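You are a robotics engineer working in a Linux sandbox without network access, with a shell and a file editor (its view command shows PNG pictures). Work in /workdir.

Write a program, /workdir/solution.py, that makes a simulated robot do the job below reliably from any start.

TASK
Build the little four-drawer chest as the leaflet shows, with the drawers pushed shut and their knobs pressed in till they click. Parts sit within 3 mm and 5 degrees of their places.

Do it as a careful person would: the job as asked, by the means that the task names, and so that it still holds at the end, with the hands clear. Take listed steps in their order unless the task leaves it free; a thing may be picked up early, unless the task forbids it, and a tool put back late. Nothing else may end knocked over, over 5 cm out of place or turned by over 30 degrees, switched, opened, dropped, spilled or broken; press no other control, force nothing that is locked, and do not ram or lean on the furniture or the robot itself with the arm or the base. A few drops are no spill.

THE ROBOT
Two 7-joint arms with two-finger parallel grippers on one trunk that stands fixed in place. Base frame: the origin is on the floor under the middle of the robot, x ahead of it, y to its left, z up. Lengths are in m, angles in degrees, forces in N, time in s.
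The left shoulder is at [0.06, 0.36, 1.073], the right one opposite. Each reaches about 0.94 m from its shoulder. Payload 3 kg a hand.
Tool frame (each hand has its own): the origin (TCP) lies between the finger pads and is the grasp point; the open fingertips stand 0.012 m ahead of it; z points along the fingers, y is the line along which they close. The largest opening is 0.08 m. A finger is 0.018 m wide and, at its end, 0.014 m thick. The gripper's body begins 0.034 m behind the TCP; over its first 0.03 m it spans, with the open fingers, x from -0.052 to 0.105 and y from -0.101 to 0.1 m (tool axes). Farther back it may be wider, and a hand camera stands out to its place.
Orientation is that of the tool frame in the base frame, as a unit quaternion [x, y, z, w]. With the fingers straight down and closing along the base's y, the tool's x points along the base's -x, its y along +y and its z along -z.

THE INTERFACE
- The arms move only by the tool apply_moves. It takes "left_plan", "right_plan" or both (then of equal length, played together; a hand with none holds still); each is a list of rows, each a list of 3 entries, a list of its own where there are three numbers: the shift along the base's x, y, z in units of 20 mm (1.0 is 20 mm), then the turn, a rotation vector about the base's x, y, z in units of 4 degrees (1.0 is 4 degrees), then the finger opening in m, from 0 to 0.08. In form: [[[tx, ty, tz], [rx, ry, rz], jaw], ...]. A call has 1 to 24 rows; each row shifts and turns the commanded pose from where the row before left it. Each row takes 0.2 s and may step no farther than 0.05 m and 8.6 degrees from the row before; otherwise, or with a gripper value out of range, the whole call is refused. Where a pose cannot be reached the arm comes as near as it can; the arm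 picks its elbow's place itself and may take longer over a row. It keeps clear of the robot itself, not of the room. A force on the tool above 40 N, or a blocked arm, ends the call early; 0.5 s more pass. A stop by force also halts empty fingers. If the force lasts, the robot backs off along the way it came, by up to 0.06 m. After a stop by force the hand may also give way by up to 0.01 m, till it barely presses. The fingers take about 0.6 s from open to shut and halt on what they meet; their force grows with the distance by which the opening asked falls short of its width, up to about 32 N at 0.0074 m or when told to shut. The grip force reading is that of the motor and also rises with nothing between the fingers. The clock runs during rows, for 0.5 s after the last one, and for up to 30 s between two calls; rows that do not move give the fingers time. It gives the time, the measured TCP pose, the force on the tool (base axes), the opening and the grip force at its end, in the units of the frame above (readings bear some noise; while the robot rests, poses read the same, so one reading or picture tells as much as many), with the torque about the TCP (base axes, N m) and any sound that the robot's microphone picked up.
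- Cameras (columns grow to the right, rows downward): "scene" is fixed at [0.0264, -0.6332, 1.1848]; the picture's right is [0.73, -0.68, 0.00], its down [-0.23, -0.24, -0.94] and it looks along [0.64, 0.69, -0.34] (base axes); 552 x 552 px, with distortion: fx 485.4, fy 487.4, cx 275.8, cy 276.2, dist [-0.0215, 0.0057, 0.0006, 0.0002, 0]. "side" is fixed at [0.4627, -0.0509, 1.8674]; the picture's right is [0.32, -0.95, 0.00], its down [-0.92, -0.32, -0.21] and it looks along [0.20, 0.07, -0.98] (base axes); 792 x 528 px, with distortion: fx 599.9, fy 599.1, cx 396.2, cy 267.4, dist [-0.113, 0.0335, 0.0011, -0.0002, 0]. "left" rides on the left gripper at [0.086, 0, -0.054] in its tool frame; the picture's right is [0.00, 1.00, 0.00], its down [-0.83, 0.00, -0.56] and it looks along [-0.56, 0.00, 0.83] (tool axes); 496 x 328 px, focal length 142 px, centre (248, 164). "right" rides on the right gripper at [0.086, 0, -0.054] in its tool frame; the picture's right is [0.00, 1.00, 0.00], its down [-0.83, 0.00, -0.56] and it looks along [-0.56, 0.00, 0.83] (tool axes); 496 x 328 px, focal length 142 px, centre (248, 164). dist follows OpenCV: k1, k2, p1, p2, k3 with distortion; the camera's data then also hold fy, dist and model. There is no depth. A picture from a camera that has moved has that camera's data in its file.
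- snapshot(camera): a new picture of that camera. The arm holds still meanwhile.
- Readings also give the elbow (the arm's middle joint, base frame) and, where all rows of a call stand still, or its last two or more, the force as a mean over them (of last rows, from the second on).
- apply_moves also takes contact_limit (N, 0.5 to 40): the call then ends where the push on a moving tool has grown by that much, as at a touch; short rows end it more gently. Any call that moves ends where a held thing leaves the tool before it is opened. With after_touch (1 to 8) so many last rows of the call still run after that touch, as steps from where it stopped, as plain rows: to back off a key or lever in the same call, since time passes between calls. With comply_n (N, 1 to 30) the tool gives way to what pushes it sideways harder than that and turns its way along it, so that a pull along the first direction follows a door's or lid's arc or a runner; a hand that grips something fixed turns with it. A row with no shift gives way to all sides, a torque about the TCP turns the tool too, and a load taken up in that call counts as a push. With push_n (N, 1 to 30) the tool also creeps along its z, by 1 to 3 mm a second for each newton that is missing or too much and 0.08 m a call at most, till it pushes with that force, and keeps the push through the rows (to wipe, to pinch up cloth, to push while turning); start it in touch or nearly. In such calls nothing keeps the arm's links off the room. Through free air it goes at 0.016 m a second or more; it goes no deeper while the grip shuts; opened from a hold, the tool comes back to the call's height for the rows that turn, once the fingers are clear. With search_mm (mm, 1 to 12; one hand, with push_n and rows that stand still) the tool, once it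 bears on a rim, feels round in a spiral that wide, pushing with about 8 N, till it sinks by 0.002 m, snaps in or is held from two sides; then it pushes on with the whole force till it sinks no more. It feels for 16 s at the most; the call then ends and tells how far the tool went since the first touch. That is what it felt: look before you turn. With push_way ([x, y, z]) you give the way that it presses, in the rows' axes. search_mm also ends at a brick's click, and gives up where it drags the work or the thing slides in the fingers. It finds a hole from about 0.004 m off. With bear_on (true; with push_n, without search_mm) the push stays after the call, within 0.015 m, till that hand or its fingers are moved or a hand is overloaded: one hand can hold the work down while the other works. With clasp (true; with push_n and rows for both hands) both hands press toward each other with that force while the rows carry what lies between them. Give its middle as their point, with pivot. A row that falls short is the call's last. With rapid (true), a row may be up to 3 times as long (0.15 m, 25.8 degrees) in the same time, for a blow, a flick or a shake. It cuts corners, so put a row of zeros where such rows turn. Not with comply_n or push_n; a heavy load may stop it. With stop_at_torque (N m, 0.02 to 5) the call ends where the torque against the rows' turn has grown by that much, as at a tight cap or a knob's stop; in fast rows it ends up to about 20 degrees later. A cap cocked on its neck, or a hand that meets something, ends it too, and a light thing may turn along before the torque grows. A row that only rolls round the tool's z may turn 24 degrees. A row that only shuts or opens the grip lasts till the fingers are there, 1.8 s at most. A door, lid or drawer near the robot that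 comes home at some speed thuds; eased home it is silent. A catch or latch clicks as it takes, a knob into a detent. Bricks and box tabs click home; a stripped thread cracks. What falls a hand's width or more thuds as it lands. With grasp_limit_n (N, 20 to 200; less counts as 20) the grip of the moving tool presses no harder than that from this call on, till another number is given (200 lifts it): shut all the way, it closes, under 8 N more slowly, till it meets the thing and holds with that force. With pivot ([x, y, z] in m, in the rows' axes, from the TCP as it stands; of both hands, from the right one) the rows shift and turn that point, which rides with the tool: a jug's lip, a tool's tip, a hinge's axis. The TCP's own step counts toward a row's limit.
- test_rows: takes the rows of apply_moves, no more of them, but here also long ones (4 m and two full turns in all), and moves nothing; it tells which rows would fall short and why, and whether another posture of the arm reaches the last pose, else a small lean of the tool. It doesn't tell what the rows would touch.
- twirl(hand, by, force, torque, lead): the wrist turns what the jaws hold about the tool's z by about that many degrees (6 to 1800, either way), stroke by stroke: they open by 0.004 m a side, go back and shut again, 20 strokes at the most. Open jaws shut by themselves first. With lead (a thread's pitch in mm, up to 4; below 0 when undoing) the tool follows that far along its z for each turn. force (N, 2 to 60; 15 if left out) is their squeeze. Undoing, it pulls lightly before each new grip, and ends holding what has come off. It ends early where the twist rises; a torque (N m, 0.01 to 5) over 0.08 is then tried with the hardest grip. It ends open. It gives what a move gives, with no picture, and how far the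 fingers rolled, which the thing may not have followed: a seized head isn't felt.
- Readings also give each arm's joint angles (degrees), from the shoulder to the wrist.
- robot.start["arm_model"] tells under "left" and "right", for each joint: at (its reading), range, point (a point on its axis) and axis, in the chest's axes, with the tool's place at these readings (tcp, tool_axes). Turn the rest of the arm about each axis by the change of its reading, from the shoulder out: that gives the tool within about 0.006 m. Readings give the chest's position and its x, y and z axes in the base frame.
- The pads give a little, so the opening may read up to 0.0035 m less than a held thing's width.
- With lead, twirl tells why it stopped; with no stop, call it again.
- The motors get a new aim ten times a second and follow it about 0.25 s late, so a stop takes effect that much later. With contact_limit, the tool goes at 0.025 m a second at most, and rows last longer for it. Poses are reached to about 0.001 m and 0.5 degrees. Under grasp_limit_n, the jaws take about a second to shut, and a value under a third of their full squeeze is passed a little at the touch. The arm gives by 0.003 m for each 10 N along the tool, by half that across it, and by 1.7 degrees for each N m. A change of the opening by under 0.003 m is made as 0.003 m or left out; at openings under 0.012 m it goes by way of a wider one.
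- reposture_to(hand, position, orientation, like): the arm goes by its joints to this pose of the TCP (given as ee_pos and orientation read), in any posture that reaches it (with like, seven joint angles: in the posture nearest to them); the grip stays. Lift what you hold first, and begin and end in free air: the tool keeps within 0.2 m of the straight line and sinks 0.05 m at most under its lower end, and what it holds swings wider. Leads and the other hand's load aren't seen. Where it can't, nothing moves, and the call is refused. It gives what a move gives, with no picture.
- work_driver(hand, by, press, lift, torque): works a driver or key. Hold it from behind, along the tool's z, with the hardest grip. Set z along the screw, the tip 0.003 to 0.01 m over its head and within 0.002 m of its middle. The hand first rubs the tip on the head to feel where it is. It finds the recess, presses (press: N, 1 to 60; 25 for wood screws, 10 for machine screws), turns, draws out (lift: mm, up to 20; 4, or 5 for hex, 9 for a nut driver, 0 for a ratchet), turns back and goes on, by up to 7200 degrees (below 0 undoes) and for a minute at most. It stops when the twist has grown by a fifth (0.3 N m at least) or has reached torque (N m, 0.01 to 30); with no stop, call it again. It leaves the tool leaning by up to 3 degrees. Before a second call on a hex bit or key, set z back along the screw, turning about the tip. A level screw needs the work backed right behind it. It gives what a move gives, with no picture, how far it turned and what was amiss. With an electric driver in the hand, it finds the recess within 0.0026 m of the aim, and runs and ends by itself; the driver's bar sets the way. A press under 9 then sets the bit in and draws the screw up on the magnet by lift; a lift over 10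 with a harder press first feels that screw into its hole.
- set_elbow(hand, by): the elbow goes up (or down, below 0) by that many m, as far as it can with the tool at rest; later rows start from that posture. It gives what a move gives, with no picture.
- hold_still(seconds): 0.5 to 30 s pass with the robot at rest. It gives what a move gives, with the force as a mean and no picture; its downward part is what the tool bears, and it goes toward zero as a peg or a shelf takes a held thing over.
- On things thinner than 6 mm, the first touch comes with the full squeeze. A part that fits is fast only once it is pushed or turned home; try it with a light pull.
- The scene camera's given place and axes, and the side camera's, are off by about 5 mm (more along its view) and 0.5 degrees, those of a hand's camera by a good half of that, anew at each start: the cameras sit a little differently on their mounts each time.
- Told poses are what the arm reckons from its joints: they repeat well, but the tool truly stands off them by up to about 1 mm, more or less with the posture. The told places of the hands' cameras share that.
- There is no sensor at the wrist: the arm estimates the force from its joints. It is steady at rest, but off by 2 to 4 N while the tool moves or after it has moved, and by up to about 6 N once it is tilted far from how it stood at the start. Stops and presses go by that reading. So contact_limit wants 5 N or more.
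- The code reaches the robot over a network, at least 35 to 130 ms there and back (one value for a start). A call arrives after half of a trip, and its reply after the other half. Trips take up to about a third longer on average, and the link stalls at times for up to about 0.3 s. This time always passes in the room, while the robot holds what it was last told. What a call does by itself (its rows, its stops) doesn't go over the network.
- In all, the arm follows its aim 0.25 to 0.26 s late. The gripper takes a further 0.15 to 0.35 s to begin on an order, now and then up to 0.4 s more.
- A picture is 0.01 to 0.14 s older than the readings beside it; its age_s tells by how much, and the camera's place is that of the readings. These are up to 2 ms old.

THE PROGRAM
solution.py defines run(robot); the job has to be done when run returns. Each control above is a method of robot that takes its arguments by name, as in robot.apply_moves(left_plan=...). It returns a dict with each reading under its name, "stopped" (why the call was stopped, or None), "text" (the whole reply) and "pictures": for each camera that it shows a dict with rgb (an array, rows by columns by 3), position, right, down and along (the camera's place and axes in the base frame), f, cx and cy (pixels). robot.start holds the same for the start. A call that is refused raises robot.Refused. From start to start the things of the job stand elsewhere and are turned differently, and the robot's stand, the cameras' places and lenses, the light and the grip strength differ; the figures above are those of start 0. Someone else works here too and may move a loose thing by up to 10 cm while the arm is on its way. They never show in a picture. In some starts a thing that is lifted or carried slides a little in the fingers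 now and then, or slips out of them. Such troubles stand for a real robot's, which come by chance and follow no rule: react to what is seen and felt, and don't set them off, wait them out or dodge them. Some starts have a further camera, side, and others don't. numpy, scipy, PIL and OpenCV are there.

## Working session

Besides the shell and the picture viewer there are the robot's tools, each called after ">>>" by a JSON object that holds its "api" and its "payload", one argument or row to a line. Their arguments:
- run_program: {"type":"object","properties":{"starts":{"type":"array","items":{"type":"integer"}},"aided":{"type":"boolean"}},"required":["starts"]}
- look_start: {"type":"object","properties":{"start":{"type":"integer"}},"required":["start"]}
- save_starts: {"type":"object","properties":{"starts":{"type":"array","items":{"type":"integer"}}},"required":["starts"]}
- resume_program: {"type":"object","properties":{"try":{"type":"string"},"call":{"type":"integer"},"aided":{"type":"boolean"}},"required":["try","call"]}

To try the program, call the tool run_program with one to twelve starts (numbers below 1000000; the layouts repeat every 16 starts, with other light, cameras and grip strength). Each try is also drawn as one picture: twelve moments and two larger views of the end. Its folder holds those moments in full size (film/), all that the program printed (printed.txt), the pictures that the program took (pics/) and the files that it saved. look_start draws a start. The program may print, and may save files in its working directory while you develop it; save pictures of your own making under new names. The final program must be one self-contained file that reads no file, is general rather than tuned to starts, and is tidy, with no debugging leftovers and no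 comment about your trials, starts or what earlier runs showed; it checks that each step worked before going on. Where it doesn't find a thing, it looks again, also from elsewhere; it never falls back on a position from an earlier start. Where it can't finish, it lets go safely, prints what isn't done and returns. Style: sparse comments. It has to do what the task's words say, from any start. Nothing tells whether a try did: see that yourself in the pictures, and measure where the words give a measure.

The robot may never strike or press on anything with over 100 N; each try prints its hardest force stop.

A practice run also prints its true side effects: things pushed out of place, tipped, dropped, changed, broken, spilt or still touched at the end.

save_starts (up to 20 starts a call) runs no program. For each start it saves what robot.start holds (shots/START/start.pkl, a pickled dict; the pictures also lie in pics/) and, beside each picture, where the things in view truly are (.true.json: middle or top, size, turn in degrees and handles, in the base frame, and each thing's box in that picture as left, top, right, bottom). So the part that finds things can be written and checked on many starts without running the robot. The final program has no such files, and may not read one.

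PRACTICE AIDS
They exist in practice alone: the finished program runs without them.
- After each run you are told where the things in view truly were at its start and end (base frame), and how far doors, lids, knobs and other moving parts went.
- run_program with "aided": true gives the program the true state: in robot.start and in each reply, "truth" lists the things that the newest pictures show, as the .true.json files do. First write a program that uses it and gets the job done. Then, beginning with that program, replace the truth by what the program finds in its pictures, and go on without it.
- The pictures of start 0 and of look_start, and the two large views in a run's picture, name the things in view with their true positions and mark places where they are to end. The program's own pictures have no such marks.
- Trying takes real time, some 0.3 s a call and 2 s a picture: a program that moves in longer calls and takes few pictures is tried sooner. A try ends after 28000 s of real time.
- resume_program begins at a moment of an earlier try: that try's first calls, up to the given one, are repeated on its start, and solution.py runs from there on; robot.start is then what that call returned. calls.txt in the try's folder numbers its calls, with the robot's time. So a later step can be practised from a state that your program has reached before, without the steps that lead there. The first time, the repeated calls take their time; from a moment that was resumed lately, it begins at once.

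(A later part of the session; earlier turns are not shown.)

View /workdir/runs/033_start31/film.png

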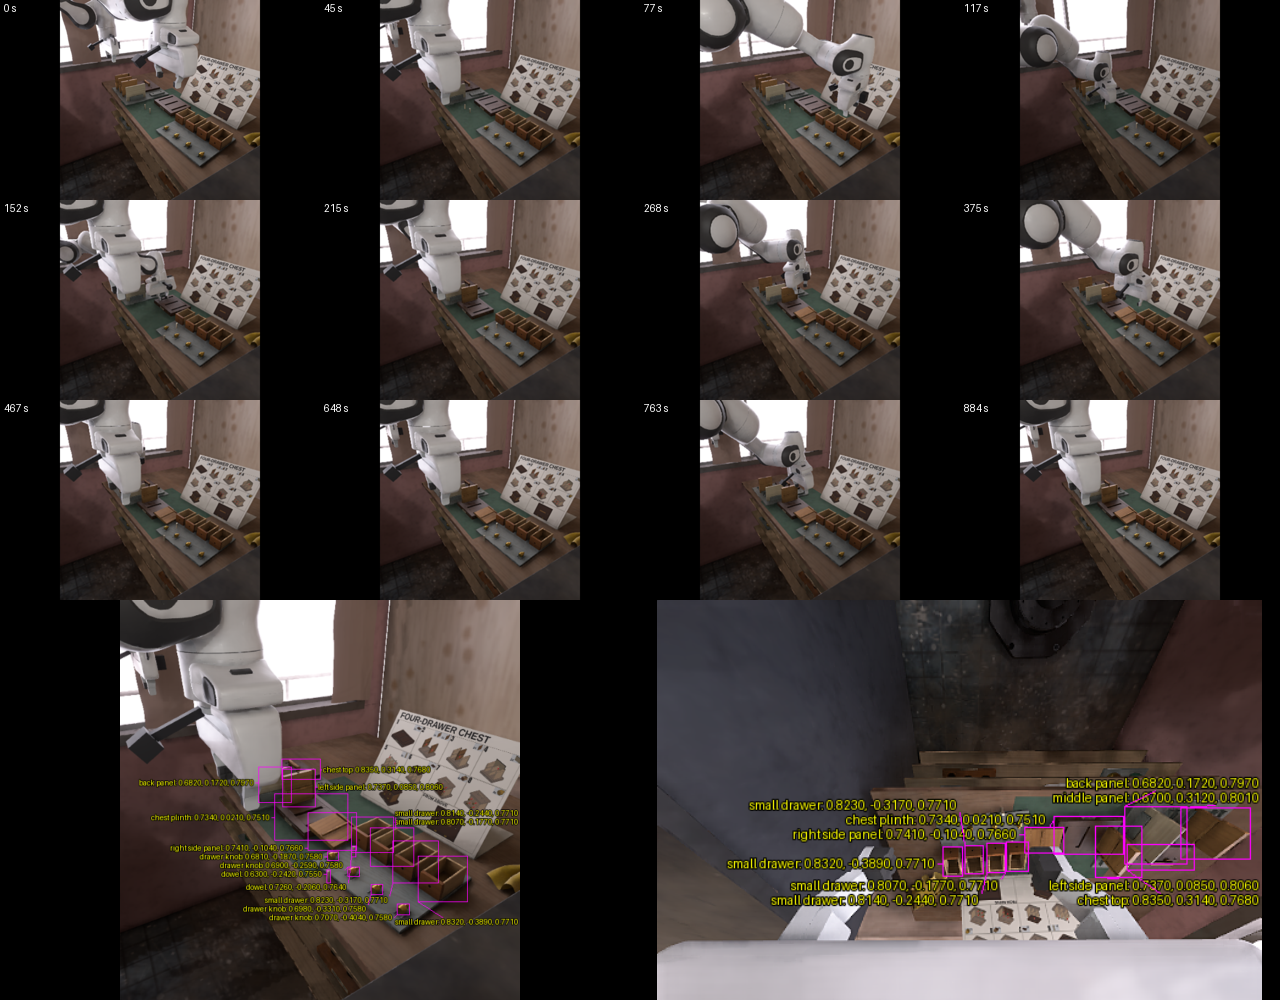

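```bash
cd /workdir; python3 tv.py 033_start31 175 270 all
```

```text
179.9 l n20 [674.5 376.8 894.7] r[179.9 -0.2 179.1] F[-0.8 -0.1 1.1] w317 
#S v31 left m0.88 [674.3 377.1 748.8] r[-90.7] T[-0.2 -0.1 0.2]
180.7 l n1 [673.6 377.1 875.1] r[179.9 -0.2 179.1] F[0.3 -0.7 1.7] w317 
#S v32 left m0.77 [674 377 748.9] r[-91] T[0 0 0.1]
183.0 l n8 {cl: 6} [674.4 377.1 838.9] r[179.9 -0.2 179] F[-0.6 -0.2 2] w317 
184.2 l n1 [674.3 377.2 838.9] r[179.9 -0.2 179] F[-1.2 0 2.7] w120 
185.2 l n2 [674.3 377.2 838.9] r[179.9 -0.2 179] F[-0.6 0 1.6] w120 
186.7 l n5 [674.1 377.5 850.7] r[179.9 -0.2 179] F[0.5 0.3 -1.4] w120 
192.4 l n24 [737.7 86.6 890.5] r[-179.4 0.1 -179.1] F[-0.3 -2 0.7] w120 
193.5 l n3 [737.6 86.5 868.9] r[-179.4 -0 -179.1] F[-0.6 1.6 0.5] w120 
#H v33 left m0.84 off [0 0.1 0.2] r[0.3 -0 -0.1] T[0.4 -0.3 -0.5]
#S v33 plinth m0.70 [734.3 18.9 739.3] r[-89.7] T[-0.3 0.1 0.7]
195.5 l n5 [737.9 86 860.9] r[179.8 -0.1 -179.7] F[-0.9 -0.6 0.6] w120 
#H v34 left m0.86 off [-0 0.1 0.2] r[0.3 -0 -0.1] T[0 -0.5 -0.4]
#S v34 plinth m0.74 [734.7 19 739.1] r[-89.8] T[-0.7 -0 0.9]
196.7 l n1 [737.9 92.8 859.6] r[-175 1.1 -179.6] F[-1.5 0.3 -0.6] w120 
198.0 l n3 {cl: 5} [738.2 92.7 851.8] r[-175 1 -179.6] F[0.6 -0.1 1.4] w120 TOUCH3
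200.8 l n11 {p: 6} [735.9 89.1 844.1] r[180 -0.3 -179.5] F[-0.7 -0.9 1.5] w120 
201.9 l n3 {p: 12} [736.6 87.9 843.8] r[-180 0 -179.5] F[-4.7 0.9 10.7] w120 
#H v35 left m0.83 off [0 0.1 0.3] r[0.3 -0 -0] T[-0.8 -0.3 -0.4]
#S v35 plinth m0.79 [734.1 21.1 739.2] r[-89.8] T[-0.1 -0.1 0.8]
203.9 l n1 [736.6 87.9 843.7] r[-180 0 -179.5] F[-0.3 -0.7 2.9] w320 
204.7 l n1 [736.6 87.9 843.7] r[-180 0 -179.5] F[-0.4 -0.8 2.9] w320 
206.1 l n4 [736 88.5 878] r[179.7 -0.5 -179.5] F[-1.1 1.2 0.8] w320 
#S v36 plinth m0.81 [734.3 21.2 739.1] r[-89.7] T[-0.3 -0.2 0.9]
# # fit_panel
208.7 l n8 [672.5 247.7 895.5] r[-179.9 0 179.1] F[-0.5 -0.6 2.2] w320 
#S v37 right m0.88 [672.1 247 749] r[-91] T[-0.1 -0 0]
210.4 l n5 [672 247.1 875.4] r[-179.9 0 179] F[-0.9 -0.7 2.5] w320 
#S v38 right m0.91 [671.9 247 749] r[-91] T[0 -0 -0]
212.6 l n8 {cl: 6} [672.4 246.2 839.3] r[-179.9 0 179] F[0 -0.7 2.5] w320 
213.8 l n1 [672.4 246.2 838.8] r[-179.9 0 179] F[-0.6 -0.1 1.9] w120 
214.8 l n2 [672.4 246.2 838.8] r[-179.9 0 179] F[-1.2 0 2.4] w120 
216.3 l n5 [671.7 246.4 850.4] r[-179.9 0 179] F[-0.6 0.6 -0.5] w120 
222.0 l n24 [738.3 -45.6 889.4] r[-179.9 0.1 -179.8] F[0.5 0.1 1.3] w120 
223.2 l n3 [738.4 -45.2 868.9] r[-179.9 -0 -179.8] F[-0.2 0.5 1.1] w120 
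#H v39 right m0.87 off [-0.1 -0.6 0.2] r[0.2 0 -0] T[0 -0.2 -0.4]
#S v39 plinth m0.79 [734.3 21.7 739.8] r[-89.6] T[-0.3 -0.7 0.2]
224.3 l n1 [739 -45.7 861.6] r[-179.9 0.1 -179.8] F[-1.5 0.6 -0.5] w120 
#H v40 right m0.77 off [-0.1 -0.6 0.2] r[0.2 0.1 -0] T[0.5 0.3 -0.1]
#S v40 plinth m0.83 [734 21.5 739.9] r[-89.6] T[0 -0.5 0.1]
226.1 l n1 [737.4 -51.2 860.5] r[175.2 -1.8 -179.4] F[-0.9 0 1.6] w120 
227.6 l n3 {cl: 5} [737.5 -52.9 851.8] r[174.8 -1.2 -179.3] F[-1.2 1.7 1.5] w120 TOUCH3
228.3 l n11 {p: 6} [738.6 -50.8 852.1] r[175.2 -1.5 -179.3] F[-0.9 0.4 3.9] w120 left hand out of reach, approached as far as the arm can: row 1 (row 
229.5 l n3 {p: 12} [738.4 -51.7 851.8] r[174.9 -1.1 -179.1] F[-3.6 1 9.4] w120 
#H v41 right m0.89 off [-0.1 0.4 0.2] r[0.6 0.1 -0] T[-0.6 0.1 -0.7]
#S v41 plinth m0.73 [733.9 21.3 740] r[-89.6] T[0.1 -0.3 -0]
231.1 l n2 [737.7 -50.9 858.5] r[175 -1.6 -179.7] F[0.1 0.4 0.6] w120 
#H v42 right m0.88 off [-0.1 0.4 0.2] r[0.6 0 -0] T[-0.7 0.2 0.1]
#S v42 plinth m0.82 [734.1 21.5 739.8] r[-89.5] T[-0.1 -0.5 0.2]
232.4 l n1 [738 -45.8 861.3] r[-179.8 -0.8 -179.4] F[-1.3 -0.7 1] w120 
#H v43 right m0.86 off [-0.2 0 0.2] r[0.5 0.1 -0] T[-0.4 0.6 0.1]
#S v43 plinth m0.82 [734.3 21.4 740] r[-89.5] T[-0.3 -0.4 0]
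233.7 l n1 [736.9 -50 859.9] r[175.2 -2 -178.9] F[-1.2 0.2 -0.8] w120 
234.5 l n1 [736.6 -50.6 860] r[175.2 -2 -178.9] F[-0.6 0 -0.1] w120 left hand out of reach, approached as far as the arm can: row 1 (row 1: the arm is
235.8 l n3 {cl: 5} [737 -51.3 852.5] r[175.3 -1.9 -179] F[-0.9 -2 3.3] w120 TOUCH3
236.6 l n11 {p: 6} [737.4 -50.5 852.8] r[175.3 -1.9 -179] F[-1.3 -2 3.1] w120 left hand out of reach, approached as far as the arm can: row 1 (row 1: 
237.8 l n3 {p: 12} [737.7 -51.1 852.2] r[175.1 -1.4 -178.8] F[-2.9 -0.3 9] w120 
#H v44 right m0.90 off [-0.1 0.3 0.2] r[0.6 0.1 -0] T[0.3 -0.7 -0.2]
#S v44 plinth m0.75 [734 21.8 740.1] r[-89.6] T[0 -0.8 -0.1]
239.1 l n2 [737.8 -49.9 857.5] r[175.1 -1.7 -178.8] F[1.6 -0.1 0.6] w120 
#H v45 right m0.90 off [-0.1 0.3 0.2] r[0.6 0 -0] T[-0.4 0.2 -0.2]
#S v45 plinth m0.82 [734.2 21.6 740] r[-89.4] T[-0.2 -0.6 0]
240.5 l n1 [737.7 -46 862.6] r[-179.9 -0.7 -179.5] F[-1.8 0.1 -1.2] w120 
#H v46 right m0.86 off [-0.1 -0 0.2] r[0.6 0.1 -0] T[0 -0.4 0.2]
#S v46 plinth m0.82 [734.2 21.6 739.9] r[-89.5] T[-0.2 -0.6 0.1]
242.3 l n1 [736.1 -51.5 860.7] r[175.4 -2.2 -179.7] F[-1.2 -0.5 2.3] w120 
243.2 l n1 [736 -51.5 860.5] r[175.4 -2.2 -179.7] F[-1.4 -0.2 1.4] w120 left hand out of reach, approached as far as the arm can: row 1 (row 1: the ar
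244.7 l n3 {cl: 5} [737.8 -51 852.1] r[175.4 -1.8 -179.2] F[0 1.1 0.5] w120 TOUCH3
245.7 l n11 {p: 6} [737.1 -50.5 852.6] r[175.2 -1.9 -179.6] F[-0.4 -0.7 2.2] w120 left hand out of reach, approached as far as the arm can: row 2 (row
246.8 l n3 {p: 12} [737.4 -51.1 851.8] r[175.1 -1.5 -179.5] F[-3.4 -0.1 11.3] w120 
#H v47 right m0.87 off [-0.1 0.6 0.2] r[0.8 0.1 -0] T[0.4 -0.4 0.2]
#S v47 plinth m0.83 [734 21.4 740] r[-89.6] T[-0 -0.4 0]
248.1 l n2 [736.9 -49.7 857] r[175.3 -2.2 -179.6] F[-1.1 -0.3 1.2] w120 
# TROUBLE the right does not go into its seat
# test l n3 left hand would fall short: row 1 (row 1: the arm is stretched; short by 0.048 m and 0.0 degrees; another post
# test l n4 left hand would fall short: row 1 (row 1: the arm is stretched; short by 0.048 m and 0.0 degrees; another post
# test l n4 left hand would fall short: row 1 (row 1: the arm is stretched; short by 0.048 m and 0.0 degrees; another post
# test l n4 left hand would fall short: row 1 (row 1: the arm is stretched; short by 0.048 m and 0.0 degrees; another post
# test l n3 left hand would fall short: row 1 (row 1: the arm is stretched; short by 0.036 m and 0.0 degrees; another post
# test l n4 left hand would fall short: row 1 (row 1: the arm is stretched; short by 0.036 m and 0.0 degrees; another post
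# test l n4 left hand would fall short: row 1 (row 1: the arm is stretched; short by 0.036 m and 0.0 degrees; another post
# test l n4 left hand would fall short: row 1 (row 1: the arm is stretched; short by 0.036 m and 0.0 degrees; another post
# noroute l [672.6 247 856.8] r[-179.9 -0.8 179]
250.8 l n7 {cl: 5} [737.4 -50.1 852.5] r[175.4 -2 -179.6] F[-1.2 -0.9 1.3] w120 TOUCH3
251.8 l n1 [737.4 -50 852.4] r[175.4 -2 -179.6] F[-1.3 -0.6 1.4] w320 
252.6 l n1 [737.4 -50.1 852.5] r[175.4 -2 -179.6] F[-1.3 -0.6 1.4] w320 
254.1 l n4 [736.6 -49.7 891.8] r[175.4 -2 -179.6] F[-0.5 1.3 0.3] w320 
# TROUBLE the right could not be put back
# test l n3 left hand would fall short: row 1 (row 1: the arm is stretched; short by 0.161 m and 0.0 degrees; another post
# test l n4 left hand would fall short: row 1 (row 1: the arm is stretched; short by 0.161 m and 0.0 degrees; another post
# test l n4 left hand would fall short: row 1, 2 (row 1: the arm is stretched; short by 0.161 m and 0.0 degrees; another p
# test l n4 left hand would fall short: row 1 (row 1: the arm is stretched; short by 0.161 m and 0.0 degrees; another post
260.0 l n24 [409.7 360 892.2] r[179.8 -0.1 -179.8] F[-0.7 -0.2 2.1] w320 
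262.3 l n9 [409.4 360.1 1089.8] r[179.8 -0.1 -179.8] F[-0.8 -1.2 1.5] w320 
267.7 r n23 [734.2 -42.4 899.7] r[-179.8 10 120] F[0 -0.1 -0.7] w798 
268.8 l set_e n0 {hand: left, by: 0.25} [409.7 359.9 1089.9] r[179.8 -0.1 -179.8] F[-0.7 0.5 1.9] w320 left hand out of reach, approached as far as th
```

```bash
cd /workdir; python3 tv.py 033_start27 165 215 all
```

```text
165.2 l n24 {p: 8} [734.3 61.2 772.3] r[179.2 22.1 95.2] F[1.9 -0.6 8] w552 
166.1 l n2 {p: 8} [727.9 64.7 772.1] r[179.2 22.1 90.3] F[1.4 1.4 9.6] w552 
167.5 l n4 [726 65.7 817.3] r[179.6 21.8 90.2] F[-0.1 1.4 -1.2] w552 
#S v24 plinth m0.69 [732 65.9 738.2] r[-87.6] T[-1 -1.9 1.8]
# # fit_panel
168.9 r set_e n0 {hand: right, by: 0.25} [410.7 -360 1088.6] r[179.8 0.2 179.9] F[1.2 -0.3 -1.1] w600 right hand out of reach, approached as far as th
170.2 l set_e n0 {hand: left, by: 0.25} [727 65 817.2] r[179.8 22.1 90.1] F[0.7 1.6 0.2] w552 left hand out of reach, approached as far as the arm can
175.1 l n20 [673.5 412.7 893] r[-179.5 -0 -177.8] F[0.6 0 -0.4] w320 
#S v25 left m0.99 [673.1 413 746.8] r[-87.8] T[-0.3 -1 2.2]
176.7 l n5 [673.7 412.9 873] r[-179.7 -0 -177.9] F[-0.4 -0.5 -0.2] w320 
#S v26 left m0.94 [673.2 413.1 747] r[-87.9] T[-0.3 -1.1 2]
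179.0 l n8 {cl: 6} [674.1 412 836.8] r[-179.7 -0 -177.9] F[-0.2 -0.2 2.2] w320 
180.1 l n1 [673.1 412.5 836.5] r[-180 0.3 -177.9] F[0.2 0.4 1.7] w120 
181.1 l n2 [673.1 412.5 836.5] r[-180 0.3 -177.9] F[0.2 0.3 1.9] w120 
182.6 l n5 [673.8 412.5 848.7] r[-180 0.3 -177.9] F[0.4 0.3 -1] w120 
188.2 l n24 [731.2 133.9 951.5] r[179.9 0.3 -177.4] F[0.3 1.4 0.3] w044 heard: thud
# TROUBLE the left slipped out of the fingers
189.7 r set_e n0 {hand: right, by: 0.25} [410.8 -360 1088.7] r[179.8 0.2 179.9] F[1.2 -1.7 -1.5] w600 right hand out of reach, approached as far as th
193.7 l n16 [732.2 134.1 998.6] r[-180 10.1 120] F[0 1.1 0.1] w796 
197.1 l n13 [732.3 134.3 998] r[180 10 179.9] F[0.6 0.2 -0.9] w796 
200.3 l n12 [731.4 134.3 997.3] r[-179.9 9.8 -120] F[-0.5 0.1 -0.6] w796 
205.5 l n17 [735 319.6 947.6] r[-179.8 0.1 -180] F[1.6 0.6 1.9] w796 
209.0 l n13 [764.8 250.6 947.8] r[180 -0.2 110] F[0.1 1 -0.8] w796 
214.2 l n22 [764.6 349.1 947.9] r[-179.8 0 -110.4] F[0.5 -0.8 -1.1] w796 
```

```bash
cd /workdir; cat src/i_seer.py src/f_arm.py
```

```text
# ---------------------------------------------------------------- looking

# Places of the hand over the bench: x, y, z, heading, tilt.
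SURVEY = [(0.14, 0.27, 0.21, 0, 0), (0.17, 0.20, 0.21, -70, 0), (0.17, 0.30, 0.21, 70, 0), (0.22, 0.25, 0.21, 0, 20),
          (0.13, 0.03, 0.21, 0, 0), (0.20, 0.00, 0.19, -50, 15), (0.20, -0.02, 0.19, 50, 15),
          (0.17, -0.20, 0.17, 0, 0), (0.20, -0.19, 0.17, 70, 0), (0.23, -0.30, 0.17, 0, 15), (0.20, -0.34, 0.17, -70, 0)]
STANDING = sigmas(1.5, 1.5, 0.5, 0, 0, 1.5)


class Seer(Mover):
    def views_from(self, places):
        views = []
        for x, y, z, heading, tilt in places:
            poses = [self.world.bench.pose @ tool_at((x, y, z + dz), heading, tilt) for dz in (0, 0.05, 0.1)]
            option = self.choose((arm, [T], None) for T in poses for arm in self.nearest_arms(T)
                                 if arm is not self.steadying and not arm.held
                                 and clear([T], OPEN, self.obstacles(arm), 0.015))
            if option:
                arm, (T,), _ = option
                self.try_travel(arm, T, OPEN)
                views.append(arm.look())
        return views

    def find_bench(self):
        views = [View(self.robot.start["pictures"][arm.hand], arm.eye, arm.width, arm.other.pose) for arm in self.arms]
        for view in views:
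            calibrate_on_fingers(view)
        level = min(arm.chain.shoulder[2] for arm in self.arms) - 0.29
        for bearing in (0, -45, 45):
            mat = find_mat(views, level)
            self.world.bench.pose = turn("z", bearing) @ frame((0.5, 0, level)) if mat is None else mat
            views += self.views_from([(0, -0.1, 0.25, 0, 0), (0.13, 0.1, 0.25, 0, 0)])
            mat = find_mat(views, level)
            if mat is not None:
                self.world.bench.pose = find_mat(views, bench_height(views, mat))
                return
        raise Trouble("the work mat was not found")

    def survey(self):
        world, views = self.world, []
        for offset in ((0, 0, 0, 0, 0), (-0.04, 0.05, 0.02, 0, 0), (0, -0.06, 0, -20, 0)):
            views += self.views_from(np.add(SURVEY, offset))
            if world.find_fixtures(views):
                break
        else:
            raise Trouble("rack and board were not found")
        for part in world.take_stock(views, [arm.eye for arm in self.arms]):
            self.search(part)

    def search(self, part):
        """Looks for a part round the place where it was last known, then all over the bench."""
        rounds, views, last = [SURVEY, np.add(SURVEY, (-0.03, 0.06, -0.04, 20, 0))], [], part.pose
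        if last is not None:
            x, y, _ = move(inv(self.world.bench.pose), last[:3, 3])
            x = np.clip(x, 0.05, 0.22)
            rounds.insert(0, [(x, y, 0.16, heading, 10) for heading in (-60, 0, 60)])
        for places in rounds:
            views += self.views_from(places)
            if self.world.find(views, part):
                return self.world.follow_chest()
            part.pose = last
        raise Trouble(f"the {part.name} was not found")

    def sight(self, view, thing, enough=GOOD):
        """Refines the pose of a thing that stands on something; returns by how much it was off."""
        before = thing.pose
        spreads = [sigmas(size, size, 0, 0, 0, min(0.03 * size / thing.shape.radius, 17)) for size in (7, 25)]
        if refine(view, thing, STANDING, spreads, self.world.scene) < enough:
            thing.pose = before
            raise Trouble(f"the {thing.name} is not where it was", thing)
        if thing.shape is DOWEL:
            thing.pose = frame(thing.pose[:3, 3], before[:3, :3])
        self.world.follow_chest()
        return np.linalg.norm(thing.pose[:3, 3] - before[:3, 3])

    def triangulate(self, arm, view, dowel):
        """One view hardly tells how far away a dowel stands, so the hand rolls aside for a second one."""
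        here, level, things = arm.aim, dowel.pose[2, 3], self.obstacles(arm)
        for height, angle in itertools.product((0, 0.03), (80, -80, 45, -45)):
            way = [raised(here, height), raised(here, height) @ turn("z", angle)]
            camera = move(way[1], arm.eye.pose[:3, 3])
            hidden = any(t.shape.hides(move(inv(t.pose), camera), move(inv(t.pose) @ dowel.pose, [DOWEL.middle]))[0]
                         for t in things if t is not dowel)
            if not hidden and clear(sampled(way, 0.015, 9), arm.jaw, things, 0.005) and arm.can_follow(*way):
                arm.go(*way)
                locate([view, arm.look()], dowel, sigmas(6, 6, 2, 0, 0, 0), self.world.scene)
                dowel.pose = at_height(dowel.pose, level)
                return arm.go(way[0], here)

    def sight_held(self, view, part):
        """Measures how the part lies between the fingers, where it may have slid or swung."""
        near = hinged(sigmas(1.2, 0.3, 1.2, 0.3, 0.8, 0.3), part.gripped)
        wide = [hinged(sigmas(x, 0, z, 0, swing, 0), part.gripped) for x, z, swing in ((2, 2, 7), (9, 9, 2))]
        if part.shape is DOWEL:  # dowel and knob are too small for the picture to tell how far away they are
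            near, wide = sigmas(0.3, 0.7, 0.2, 0, 0, 0), []
        elif part.shape is KNOB:
            near, *wide = (sigmas(x, y, 0, 0, 0, 0, part.pose[:3, :3]) for x, y in ((0.3, 1), (0, 6)))
        part.pose = part.gripped
        if refine(view, part, near, wide, self.world.scene) < 0.4:
            part.pose = part.gripped
        elif apart(part.pose, part.gripped)[0] > 2.5 * MM:
            part.gripped = part.pose

# ---------------------------------------------------------------- arms

OPEN = 0.08
DOWN = np.diag([-1.0, 1.0, -1.0, 1.0])


class Trouble(Exception):
    """A step went wrong; missing is the part that has to be looked for again, if any."""

    def __init__(self, message, missing=None):
        super().__init__(message)
        self.missing = missing


def tool_at(p, heading, tilt=0, flip=False):
    """Fingers down, leaning by tilt toward heading; the camera is behind them, or ahead if flipped."""
    return frame(p) @ turn("z", heading) @ turn("y", -tilt) @ turn("z", 180 * flip) @ DOWN


def raised(T, dz):
    return shifted(T, UP * dz)


def at_height(T, z):
    return raised(T, z - T[2, 3])


def sampled(poses, length, degrees):
    """The poses with more of them in between, at most so far apart."""
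    dense = [poses[0]]
    for A, B in zip(poses, poses[1:]):
        off, angle = apart(A, B)
        count, d = int(np.ceil(max(off / length, angle / degrees))), between(A, B)
        dense += [nudged(A, d * (i + 1) / count) for i in range(count)]
    return dense


class Arm:
    def __init__(self, robot, hand, state):
        self.robot, self.hand, self.state = robot, hand, state
        chest = frame(state["chest position"], np.array(state["chest axes"]).T)
        self.chain = Chain(state["arm_model"][hand], chest)
        self.eye = Eye(hand)
        self.jaw = OPEN
        self.other = self.held = self.grip_used = None
        self.clicks = 0
        self.aim = self.pose

    def reading(self, name):
        return np.array(self.state[f"{self.hand}_{name}"])

    @property
    def pose(self):
        return frame(self.reading("ee_pos"), Rotation.from_quat(self.reading("orientation")).as_matrix())

    @property
    def force(self):
        return self.reading("wrist_force")

    @property
    def width(self):
        return float(self.reading("gripper_width"))

    @property
    def joints(self):
        return np.radians(self.reading("joint angles"))

    def call(self, control, **arguments):
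        try:
            reply = getattr(self.robot, control)(**arguments)
        except self.robot.Refused as refusal:
            self.aim = self.pose
            raise Trouble(f"the robot refused a move: {refusal}")
        self.state.update(reply)
        off, angle = apart(self.aim, self.pose)
        if reply["stopped"] or "push_n" in arguments or off > 1.3 * MM or angle > 0.7:
            self.aim = self.pose
        self.clicks += bool(re.search("heard:.*(snap|click)", reply["text"]))
        if self.held and ("left the tool" in (reply["stopped"] or "") or self.width < 2 * MM):
            part, self.held = self.held, None
            part.pose, part.hand = self.pose @ part.pose, None
            raise Trouble(f"the {part.name} slipped out of the fingers", part)
        return reply

    def row(self, step):
        return [[float(v) / 0.02 for v in step[:3]], [float(v) / 4 for v in np.degrees(step[3:])], float(self.jaw)]

    def play(self, steps, **options):
        steps, start = steps or [np.zeros(6)], self.aim
        for i in range(0, len(steps), 24):
            self.aim = functools.reduce(nudged, steps[i:i + 24], self.aim)
            reply = self.call("apply_moves", **{self.hand + "_plan": [self.row(s) for s in steps[i:i + 24]]}, **options)
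            if reply["stopped"]:
                break
        if apart(start, self.aim)[0] > 0.03:
            self.aim = nudged(self.aim, between(self.aim, self.pose) / 2)
        return reply

    def steps(self, poses, pace):
        """Eased steps through the poses, each at most pace long."""
        steps, here = [], self.aim
        for T in poses:
            d = between(here, T)
            size = max(np.linalg.norm(d[:3]) / pace, np.degrees(np.linalg.norm(d[3:])) / 8)
            if size < 1e-3 and len(poses) > 1:
                continue
            share = np.ones(max(1, int(np.ceil(size))))
            if len(share) > 1:
                share = np.r_[0.35, share[1:], 0.65, 0.25]
            steps += [d * s for s in share / share.sum()] + [np.zeros(6)] * int(size > 1)
            here = T
        return steps

    def go(self, *poses, pace=0.04, jaw=None, **options):
        if jaw is not None:
            self.jaw = jaw
        for way in (poses, poses[-1:]):
            reply = self.play(self.steps(way, pace), **options)
            off, angle = apart(self.pose, poses[-1])
            if reply["stopped"] or off > 0.01 or off < 1.3 * MM and angle < 0.7:
                break
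        return reply

    def shift(self, d, pace=0.015, **options):
        rows = max(1, int(np.ceil(np.linalg.norm(d) / pace)))
        return self.play([np.r_[d / rows, 0, 0, 0]] * rows, **options)

    def feel(self, d, limit=6):
        """Moves by d unless the hand touches something first; tells whether it did."""
        return bool(self.shift(d, 0.005, contact_limit=limit)["stopped"])

    def press(self, way, force, rows=4, **options):
        self.rest(rows, push_n=force, push_way=[float(v) for v in way], **options)

    def rest(self, rows=2, **options):
        return self.play([np.zeros(6)] * rows, **options)

    def grip(self, jaw, **options):
        self.jaw = jaw
        self.rest(1, **options)
        return self.width

    def look(self):
        picture = self.robot.snapshot(camera=self.hand)["pictures"][self.hand]
        return View(picture, self.eye, self.width, self.other.pose)

    def raise_elbow(self):
        """Brings the elbow back up if it has drifted to one side."""
        if self.chain.swing(self.chain.forward(self.joints[None])[2])[0] > 0.09:
            self.call("set_elbow", hand=self.hand, by=0.25)

    def can_follow(self, *poses):
        chain = (self.aim,) + poses
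        rows = [self.row(between(A, B)) for A, B in zip(chain, poses)]
        try:
            return "fall short" not in self.robot.test_rows(**{self.hand + "_plan": rows})["text"]
        except self.robot.Refused:
            return False

    def reposture(self, T, like):
        return self.call("reposture_to", hand=self.hand, position=T[:3, 3].tolist(),
                         orientation=Rotation.from_matrix(T[:3, :3]).as_quat().tolist(), like=np.degrees(like).tolist())


def make_arms(robot):
    state = dict(robot.start)
    left, right = (Arm(robot, hand, state) for hand in HANDS)
    left.other, right.other = right, left
    return left, right
```

```bash
cd /workdir; cat src/h_mover.py src/e_kin.py
```

```text
# ---------------------------------------------------------------- moving among the things

REST_POSTURE = np.radians([0, -6, 0, 130, 0, 55, 0])
HAND_BODY = [(-24, 24, -105, 105, -106, -33), (-55, -20, -19, 19, -83, -39), (20, 90, -15, 15, -101, -60),
             (74, 96, -14, 14, -62, -45), (80, 107, -14, 14, -80, -57), (-48, 48, -48, 48, -230, -106)]


@functools.lru_cache(None)
def hand_shape(jaw_mm):
    j = jaw_mm / 2
    finger = [(-9, 9, j, j + 14.5, -6, 12.4), (-10.5, 10.5, j + 2, j + 20, -14, -6), (-11, 11, j + 6, j + 26, -36, -14)]
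    return Shape(finger + [(a, b, -d, -c, e, f) for a, b, c, d, e, f in finger] + HAND_BODY, step=4)


def hand_at(T, jaw):
    return Thing("hand", hand_shape(round(jaw / MM)), T)


def clear(poses, jaw, things, margin=MM, held=None):
    """Whether the hand, and what it holds, keeps off the things at all these poses."""
    movers = [hand_at(np.eye(4), jaw)] + [held] * bool(held)
    return not any(touch(m.shape, T @ m.pose, t.shape, t.pose, margin) for T in poses for m in movers for t in things)


def in_range(arm, poses):
    return all(np.linalg.norm(move(T, (0, 0, -0.21)) - arm.chain.shoulder) < 0.81 for T in poses)


class Mover:
    """Picks arms, postures and routes. An option is (arm, the tool poses it has to follow, a note for the caller)."""

    def __init__(self, robot):
        self.robot, self.world, self.arms = robot, World(), make_arms(robot)
        self.steadying = None

    def obstacles(self, arm, *but):
        other = arm.other
        return self.world.obstacles(*but) + [hand_at(other.pose, other.jaw)] * (other is self.steadying)

    def nearest_arms(self, *poses):
        return sorted(self.arms, key=lambda arm: max(np.linalg.norm(T[:3, 3] - arm.chain.shoulder) for T in poses))

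    def home(self, arm):
        heading, (x, y, _) = yaw_of(self.world.bench.pose), arm.chain.shoulder
        return flat(x, y, self.world.level + 0.33, heading) @ tool_at((0.35, 0, 0.02), 0)

    def aloft(self, arm, T):
        """A pose over T that is high enough, and far enough from the leaflet, for the arm to change its posture."""
        bench = self.world.bench.pose
        x, y, _ = move(inv(bench), T[:3, 3])
        if arm.other is self.steadying:
            y = (y + move(inv(bench), self.home(arm)[:3, 3])[1]) / 2
        return frame(move(bench, (min(x, 0.1), y, 0.32)), T[:3, :3])

    def routes(self, arm, B):
        """Ways to B that keep clear of things: across at the level of either end, or as little above it as may be."""
        A, things, jaw = arm.pose, self.obstacles(arm), max(arm.jaw, arm.width)
        d, levels = between(A, B), sorted((A[2, 3], B[2, 3]), reverse=True)
        inward, along = self.world.bench.pose[:3, :2].T
        bends = [inward * (inward @ d[:3]), along * (along @ d[:3]), d[:3] / 2 - 0.08 * inward]
        for margin, low in itertools.product((0.011, 0.002), levels[:1 + int(abs(d[2]) > 0.03)]):
            vias = [[]] + [[nudged(A, np.r_[bend, d[3:] / 2])] for bend in bends]
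            for z in np.arange(low, max(low + 0.01, self.world.level + 0.42), 0.012):
                if not vias or z > low + 0.01 and not clear([at_height(A, z), at_height(B, z)], jaw, things, 0):
                    break
                blocked = []
                for via in vias:
                    legs = [at_height(T, z) for T in [A, *via, B]]
                    checked = [A] * int(z < A[2, 3]) + legs + [B] * int(z < B[2, 3])
                    if clear(sampled(checked, 0.015, 8), jaw, things, margin, arm.held):
                        yield legs + [B]
                    else:
                        blocked.append(via)
                vias = blocked

    def route(self, arm, B):
        return next((way for way in self.routes(arm, B) if arm.can_follow(*way)), None)

    def try_travel(self, arm, T, jaw=None):
        way = self.route(arm, T)
        if way:
            arm.go(*way, pace=0.03 if arm.held else 0.045, jaw=jaw)
        off, angle = apart(arm.pose, T)
        return off < 0.006 and angle < 3

    def travel(self, arm, T):
        if not self.try_travel(arm, T):
            raise Trouble(f"the {arm.hand} hand did not get to its place")

    def retire(self, arm):
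        home = self.home(arm)
        if arm is not self.steadying and apart(arm.pose, home)[0] > 0.03:
            arm.raise_elbow()
            if not self.try_travel(arm, home) and not arm.held:
                self.reposture(arm, home, REST_POSTURE)

    def reposture(self, arm, T, like):
        here, home = arm.pose, self.home(arm)[:3, 3]
        starts = [self.aloft(arm, here), frame(home, here[:3, :3]), frame((home + here[:3, 3]) / 2 + 0.07 * UP, here[:3, :3])]
        try:
            return any(self.try_travel(arm, start) for start in starts) and bool(arm.reposture(T, like))
        except Trouble:
            return False

    def ease(self, arm, poses, q):
        """For each posture at the first pose: its least margin, in degrees, while it follows the poses."""
        things = self.world.obstacles(self.world.leaflet)
        worst = np.full(len(q), 25.0)
        for T in sampled(poses, 0.08, 20)[1:] or poses:
            alive = worst > 0
            if not alive.any():
                break
            q = q.copy()
            q[alive], reached, joints = arm.chain.solve(T, q[alive], 5)
            forearm = np.linspace(joints[:, 3], joints[:, 5], 4, axis=1)
            room = np.min([t.shape.distance(move(inv(t.pose), forearm)) for t in things], (0, 2)) - 0.07
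            elbow = np.minimum(joints[:, 3, 2] - arm.chain.shoulder[2] + 0.06, 0.115 - arm.chain.swing(joints))
            worst[alive] = np.min([worst[alive], arm.chain.margin(q[alive]), room * 500, elbow * 200], 0) * reached
        return worst

    def postures(self, arm, poses):
        """Postures at the first pose from which the arm can follow the poses, the easiest first."""
        if not in_range(arm, poses):
            return []
        seeds = np.random.default_rng(0).uniform(*arm.chain.limits.T, (32, 7)) * (0.3, 0.5, 0.2, 1, 1, 0.8, 1)
        seeds[:, 0] += np.arctan2(*(poses[0][:2, 3] - arm.chain.shoulder[:2])[::-1])
        q, reached, _ = arm.chain.solve(poses[0], seeds, 30)
        q = q[reached & (np.abs(q[:, 2]) < 1.2)]
        ease = self.ease(arm, poses[:1] + poses, q)
        kept = []
        for i in np.argsort(10 * np.abs(q[:, 2]) + 2 * np.abs(q[:, 4]) - ease):
            if ease[i] > 3 and all(np.abs(q[i] - other).max() > 0.5 for other in kept):
                kept.append(q[i])
        return kept

    def can_do(self, arm, poses):
        way = self.route(arm, poses[0])
        return way is not None and arm.can_follow(*way, *poses[1:])

    def choose(self, options):
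        """The first option that its arm can follow, after a change of posture if need be; None if there is none."""
        later = []
        for arm in set(self.arms) - {self.steadying}:
            arm.raise_elbow()
        for option in options:
            arm, poses, _ = option
            if not in_range(arm, poses):
                continue
            levels = (max(arm.pose[2, 3], self.world.level + 0.18), poses[0][2, 3] + 0.03)
            ways = ([arm.pose, at_height(arm.pose, z), at_height(poses[0], z)] + poses for z in levels)
            if any(self.ease(arm, way, arm.joints[None])[0] > 3 for way in ways):
                self.retire(arm.other)
                if self.can_do(arm, poses):
                    return option
            later.append(option)
            if len(later) % 6 == 0 and (option := self.choose_posture(later[-6:])):
                return option
        return self.choose_posture(later[len(later) // 6 * 6:])

    def choose_posture(self, options):
        for option in options:
            arm, poses, _ = option
            high = self.aloft(arm, poses[0])
            for q in [] if arm.held else self.postures(arm, [high, raised(poses[0], 0.07)] + poses)[:2]:
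                self.retire(arm.other)
                if self.reposture(arm, high, q) and self.can_do(arm, poses):
                    return option

# ---------------------------------------------------------------- kinematics

class Chain:
    """An arm's joints, from the robot's own arm model."""

    def __init__(self, model, chest):
        self.points = move(chest, np.array(model["point"]))
        self.axes = unit(np.array(model["axis"])) @ chest[:3, :3].T
        self.zero = np.radians(model["at"])
        self.limits = np.radians(model["range"])
        self.tool = chest @ frame(model["tcp"], Rotation.from_matrix(np.array(model["tool_axes"]).T).as_matrix())
        self.shoulder = self.points[1]
        self.cross = np.array([np.cross(np.eye(3), a) for a in self.axes])

    def forward(self, q):
        """For postures (n, 7) in radians: the tool's axes and place, and each joint's point and axis."""
        R, p = np.tile(np.eye(3), (len(q), 1, 1)), np.zeros((len(q), 3))
        points, axes = [], []
        for point, axis, K, a in zip(self.points, self.axes, self.cross, (q - self.zero).T[..., None, None]):
            points.append(R @ point + p)
            axes.append(R @ axis)
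            R = R @ (np.eye(3) + np.sin(a) * K + (1 - np.cos(a)) * (K @ K))
            p = points[-1] - R @ point
        return R @ self.tool[:3, :3], R @ self.tool[:3, 3] + p, np.stack(points, 1), np.stack(axes, 1)

    def solve(self, T, q, rounds):
        """Postures near q (n, 7) that reach T, eased off the joints' limits, and which of them do."""
        low, high = self.limits[:, 0] + 0.45, self.limits[:, 1] - 0.45
        for left in range(rounds, -7, -1):
            R, p, points, axes = self.forward(q)
            error = np.c_[T[:3, 3] - p, 0.3 * Rotation.from_matrix(T[:3, :3] @ R.transpose(0, 2, 1)).as_rotvec()]
            size = np.linalg.norm(error, axis=1)
            if left == -6 or left < 3 and ((size < 1e-3) | (size > 0.02)).all():
                return q, size < 2e-3, points
            J = np.concatenate([np.cross(axes, p[:, None] - points), 0.3 * axes], 2)
            ease = 0.1 * (np.clip(q, low, high) - q - 0.1 * q * (np.arange(7) == 2))[:, None] * (left > 2)
            error = error * np.minimum(1, 0.12 / (size + 1e-9))[:, None] - (ease @ J)[:, 0]
            step = J @ np.linalg.solve(J.transpose(0, 2, 1) @ J + 2e-4 * np.eye(6), error[..., None])
            q = np.clip(q + step[..., 0] + ease[:, 0], *self.limits.T)

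    @staticmethod
    def swing(points):
        """How far the elbow stands to one side, from the joints' points."""
        shoulder, elbow, wrist = points[:, 1], points[:, 3], points[:, 5]
        return np.abs(((elbow - shoulder) * unit(np.cross(UP, wrist - shoulder))).sum(1))

    def margin(self, q):
        """Degrees left to the nearest joint limit or to the stretched elbow."""
        return np.degrees(np.minimum(np.minimum(q - self.limits[:, 0], self.limits[:, 1] - q).min(1),
                                     q[:, 3] - np.radians(27)))
```

```bash
cd /workdir; grep -n "out of reach" runs/033_start31/trace.txt | grep -v set_e | cut -c1-520 | head -4; sed -n '139,142p' runs/033_start31/trace.txt | cut -c1-300; sed -n '166,166p' runs/033_start31/trace.txt
```

```text
134:228.3 l apply n11 {'push_n': 6, 'push_way': [0, 0, -1]} [738.6 -50.8 852.1] r[ 175.2   -1.5 -179.3] F[-0.9  0.4  3.9] w0.0120 left hand out of reach, approached as far as the arm can: row 1 (row 1: the arm is stretched; short by 0.0 m and 0.0 degrees) @e[34, 19, 106] q[30, 77, 6, 25, -9, 82, 34]
145:234.5 l apply n1  [736.6 -50.6 860. ] r[ 175.2   -2.  -178.9] F[-0.6  0.  -0.1] w0.0120 left hand out of reach, approached as far as the arm can: row 1 (row 1: the arm is stretched; short by 0.005 m and 0.0 degrees) @e[34, 19, 108] q[30, 74, 6, 29, -9, 82, 35]
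147:236.6 l apply n11 {'push_n': 6, 'push_way': [0, 0, -1]} [737.4 -50.5 852.8] r[ 175.3   -1.9 -179. ] F[-1.3 -2.   3.1] w0.0120 left hand out of reach, approached as far as the arm can: row 1 (row 1: the arm is stretched; short by 0.0 m and 0.0 degrees) @e[34, 19, 107] q[31, 76, 5, 27, -8, 82, 34]
158:243.2 l apply n1  [736.  -51.5 860.5] r[ 175.4   -2.2 -179.7] F[-1.4 -0.2  1.4] w0.0120 left hand out of reach, approached as far as the arm can: row 1 (row 1: the arm is stretched; short by 0.005 m and 1.0 degrees) @e[33, 19, 108] q[36, 75, -13, 28, 10, 82, 30]
# held v42 right side panel m0.88 off [-0.1  0.4  0.2] r[ 0.6  0.  -0. ] TRUE[-0.7  0.2  0.1]
# sight v42 plinth m0.82 [734.1  21.5 739.8] r[  0.   -0.  -89.5] TRUE[-0.1 -0.5  0.2]
232.4 l apply n1  [738.  -45.8 861.3] r[-179.8   -0.8 -179.4] F[-1.3 -0.7  1. ] w0.0120  @e[34, 21, 114] q[26, 63, 9, 50, -8, 68, 34]
# held v43 right side panel m0.86 off [-0.2  0.   0.2] r[ 0.5  0.1 -0. ] TRUE[-0.4  0.6  0.1]
# test l n3 left hand would fall short: row 1 (row 1: the arm is stretched; short by 0.048 m and 0.0 degrees; another post
```

View /workdir/runs/033_start27/film.png

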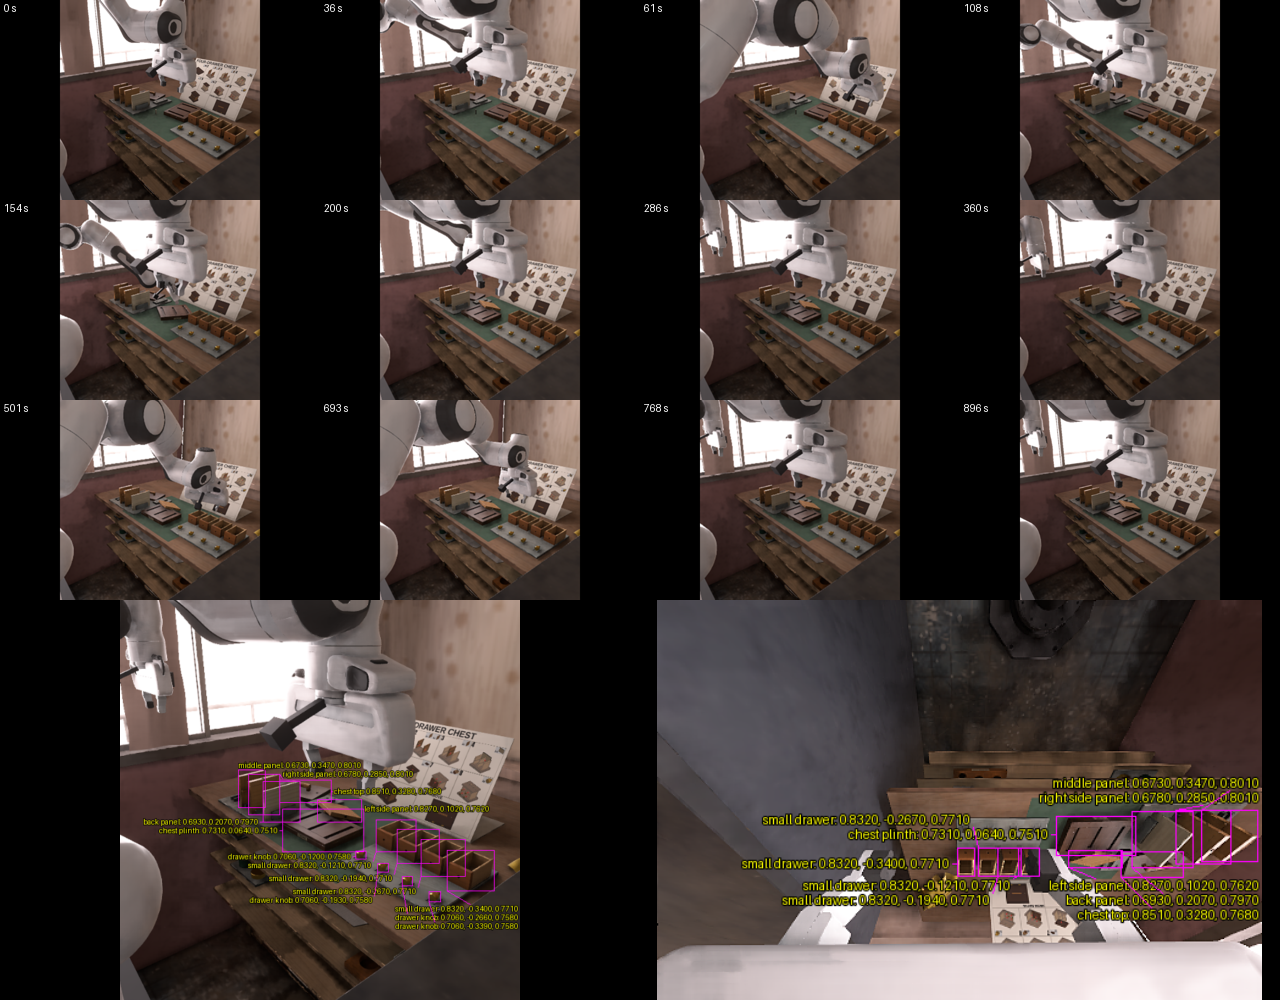

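```bash
cd /workdir; cat src/c_parts.py; python3 tv.py 033_start17 420 432 all | head -30
```

```text
# Parts in their own axes: x to the right as seen from the chest's front, y to the back, z up from the foot.
PITCH = 67.3
SLOT_WALLS = [(6.25, PITCH - 6.25, -50.25, 56.25, 14, 22), (PITCH + 6.25, 92, -50.25, 56.25, 14, 22)]
PLINTH = Shape([(-92, 92, -72, 72, 0, 14), (-92, 92, -72, -50.25, 14, 22), (-92, 92, 56.25, 72, 14, 22),
                (-6.25, 6.25, 43.25, 56.25, 14, 22)] + SLOT_WALLS + mirrored(SLOT_WALLS))
SIDE_BOXES = [(-6, 6, -53, 41, 0, 104), (-6, 1, 41, 47.6, 0, 104), (-6, 6, 47.6, 53, 0, 104), (6, 12, -50, 40, 54, 59)]
LEFT_SIDE = Shape(SIDE_BOXES, holes=[(2, (0, -3, 104), 4.25)])
RIGHT_SIDE = Shape(mirrored(SIDE_BOXES), holes=[(2, (0, -3, 104), 4.25)])
MIDDLE = Shape([(-6, 6, -46.5, 46.5, 0, 104), (-12, 12, -43.5, 46.5, 54, 59)])
BACK = Shape([(-65.5, 65.5, -3, 3, 0, 95.5)])
DOWEL = Shape(rods=[(2, (0, 0, 15), 4, 13.9), (2, (0, 0, 15), 2.9, 15)])
DOWEL_HOLE = Shape(holes=[(2, (0, 0, 14.1), 4.25)], wires=[((x, -35, 14.1), (x, 35, 14.1)) for x in (-6, 6)])
TOP = Shape([(-86, 86, -60, 60, 0, 14)], rods=[(0, (0, 0, 31), 7, 39)],
            holes=[(2, (-PITCH, 0, 14), 4.25), (2, (PITCH, 0, 14), 4.25)])
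DRAWER_WALL = [(22.5, 27, -37.5, 46.5, 0, 43.5)]
DRAWER = Shape([(-27, 27, -46.5, -37.5, 0, 43.5), (-22.5, 22.5, 42, 46.5, 0, 40.5), (-22.5, 22.5, -37.5, 42, 0, 4)]
               + DRAWER_WALL + mirrored(DRAWER_WALL), holes=[(1, (0, -46.5, 22), 3)])
KNOB = Shape(rods=[(1, (0, -6.7, 0), 9, 6), (1, (0, 2.3, 0), 5, 3), (1, (0, 9, 0), 3, 3.7)])

RAILS = [(x + a, x + b, -123, -44, 9, 35) for x in (-99, -34, 31.5) for a, b in ((-12, -6.5), (6.5, 12))]
RACK = Shape([(-144, 145, -155, 155, 0, 9), (94, 130, 30, 130, 9, 21), (98, 103, -115, -25, 9, 35.5),
              (109.6, 114.6, -115, -25, 9, 35.5)] + RAILS, step=4)
BOARD = Shape([(-138, 138, -123.5, 123.5, 0, 9)], step=4)
BENCH = Shape([(-25, 600, -650, 650, -40, 0)], step=8)
COLUMNS = (-109.5, -36.5, 36.5, 109.5)
421.8 r n1 [582.5 -386.4 888.6] r[-179.7 20 -116.3] F[-0.1 -1.9 1.1] w399 
422.6 r n1 [582.5 -386.4 888.6] r[-179.7 20 -116.3] F[0.1 -1.8 1.2] w399 
423.9 r n4 [581.6 -385.8 924.4] r[179.7 19.9 -116.4] F[-0.1 -0.6 -0.7] w399 
#S v60 plinth m0.74 [582.7 -386 738.7] r[-116.6] T[-1.7 -1 1.3]
# # fit_drawer
# TROUBLE no way to hold the chest
# TROUBLE no way to hold the chest
# TROUBLE no way to hold the chest
# TROUBLE no way to hold the chest
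# TROUBLE no way to hold the chest
# TROUBLE no way to hold the chest
# TROUBLE no way to hold the chest
431.3 r n24 [307.1 -608.6 1088.4] r[-179.7 -0.1 134.8] F[1.1 2 0.8] w399 
```

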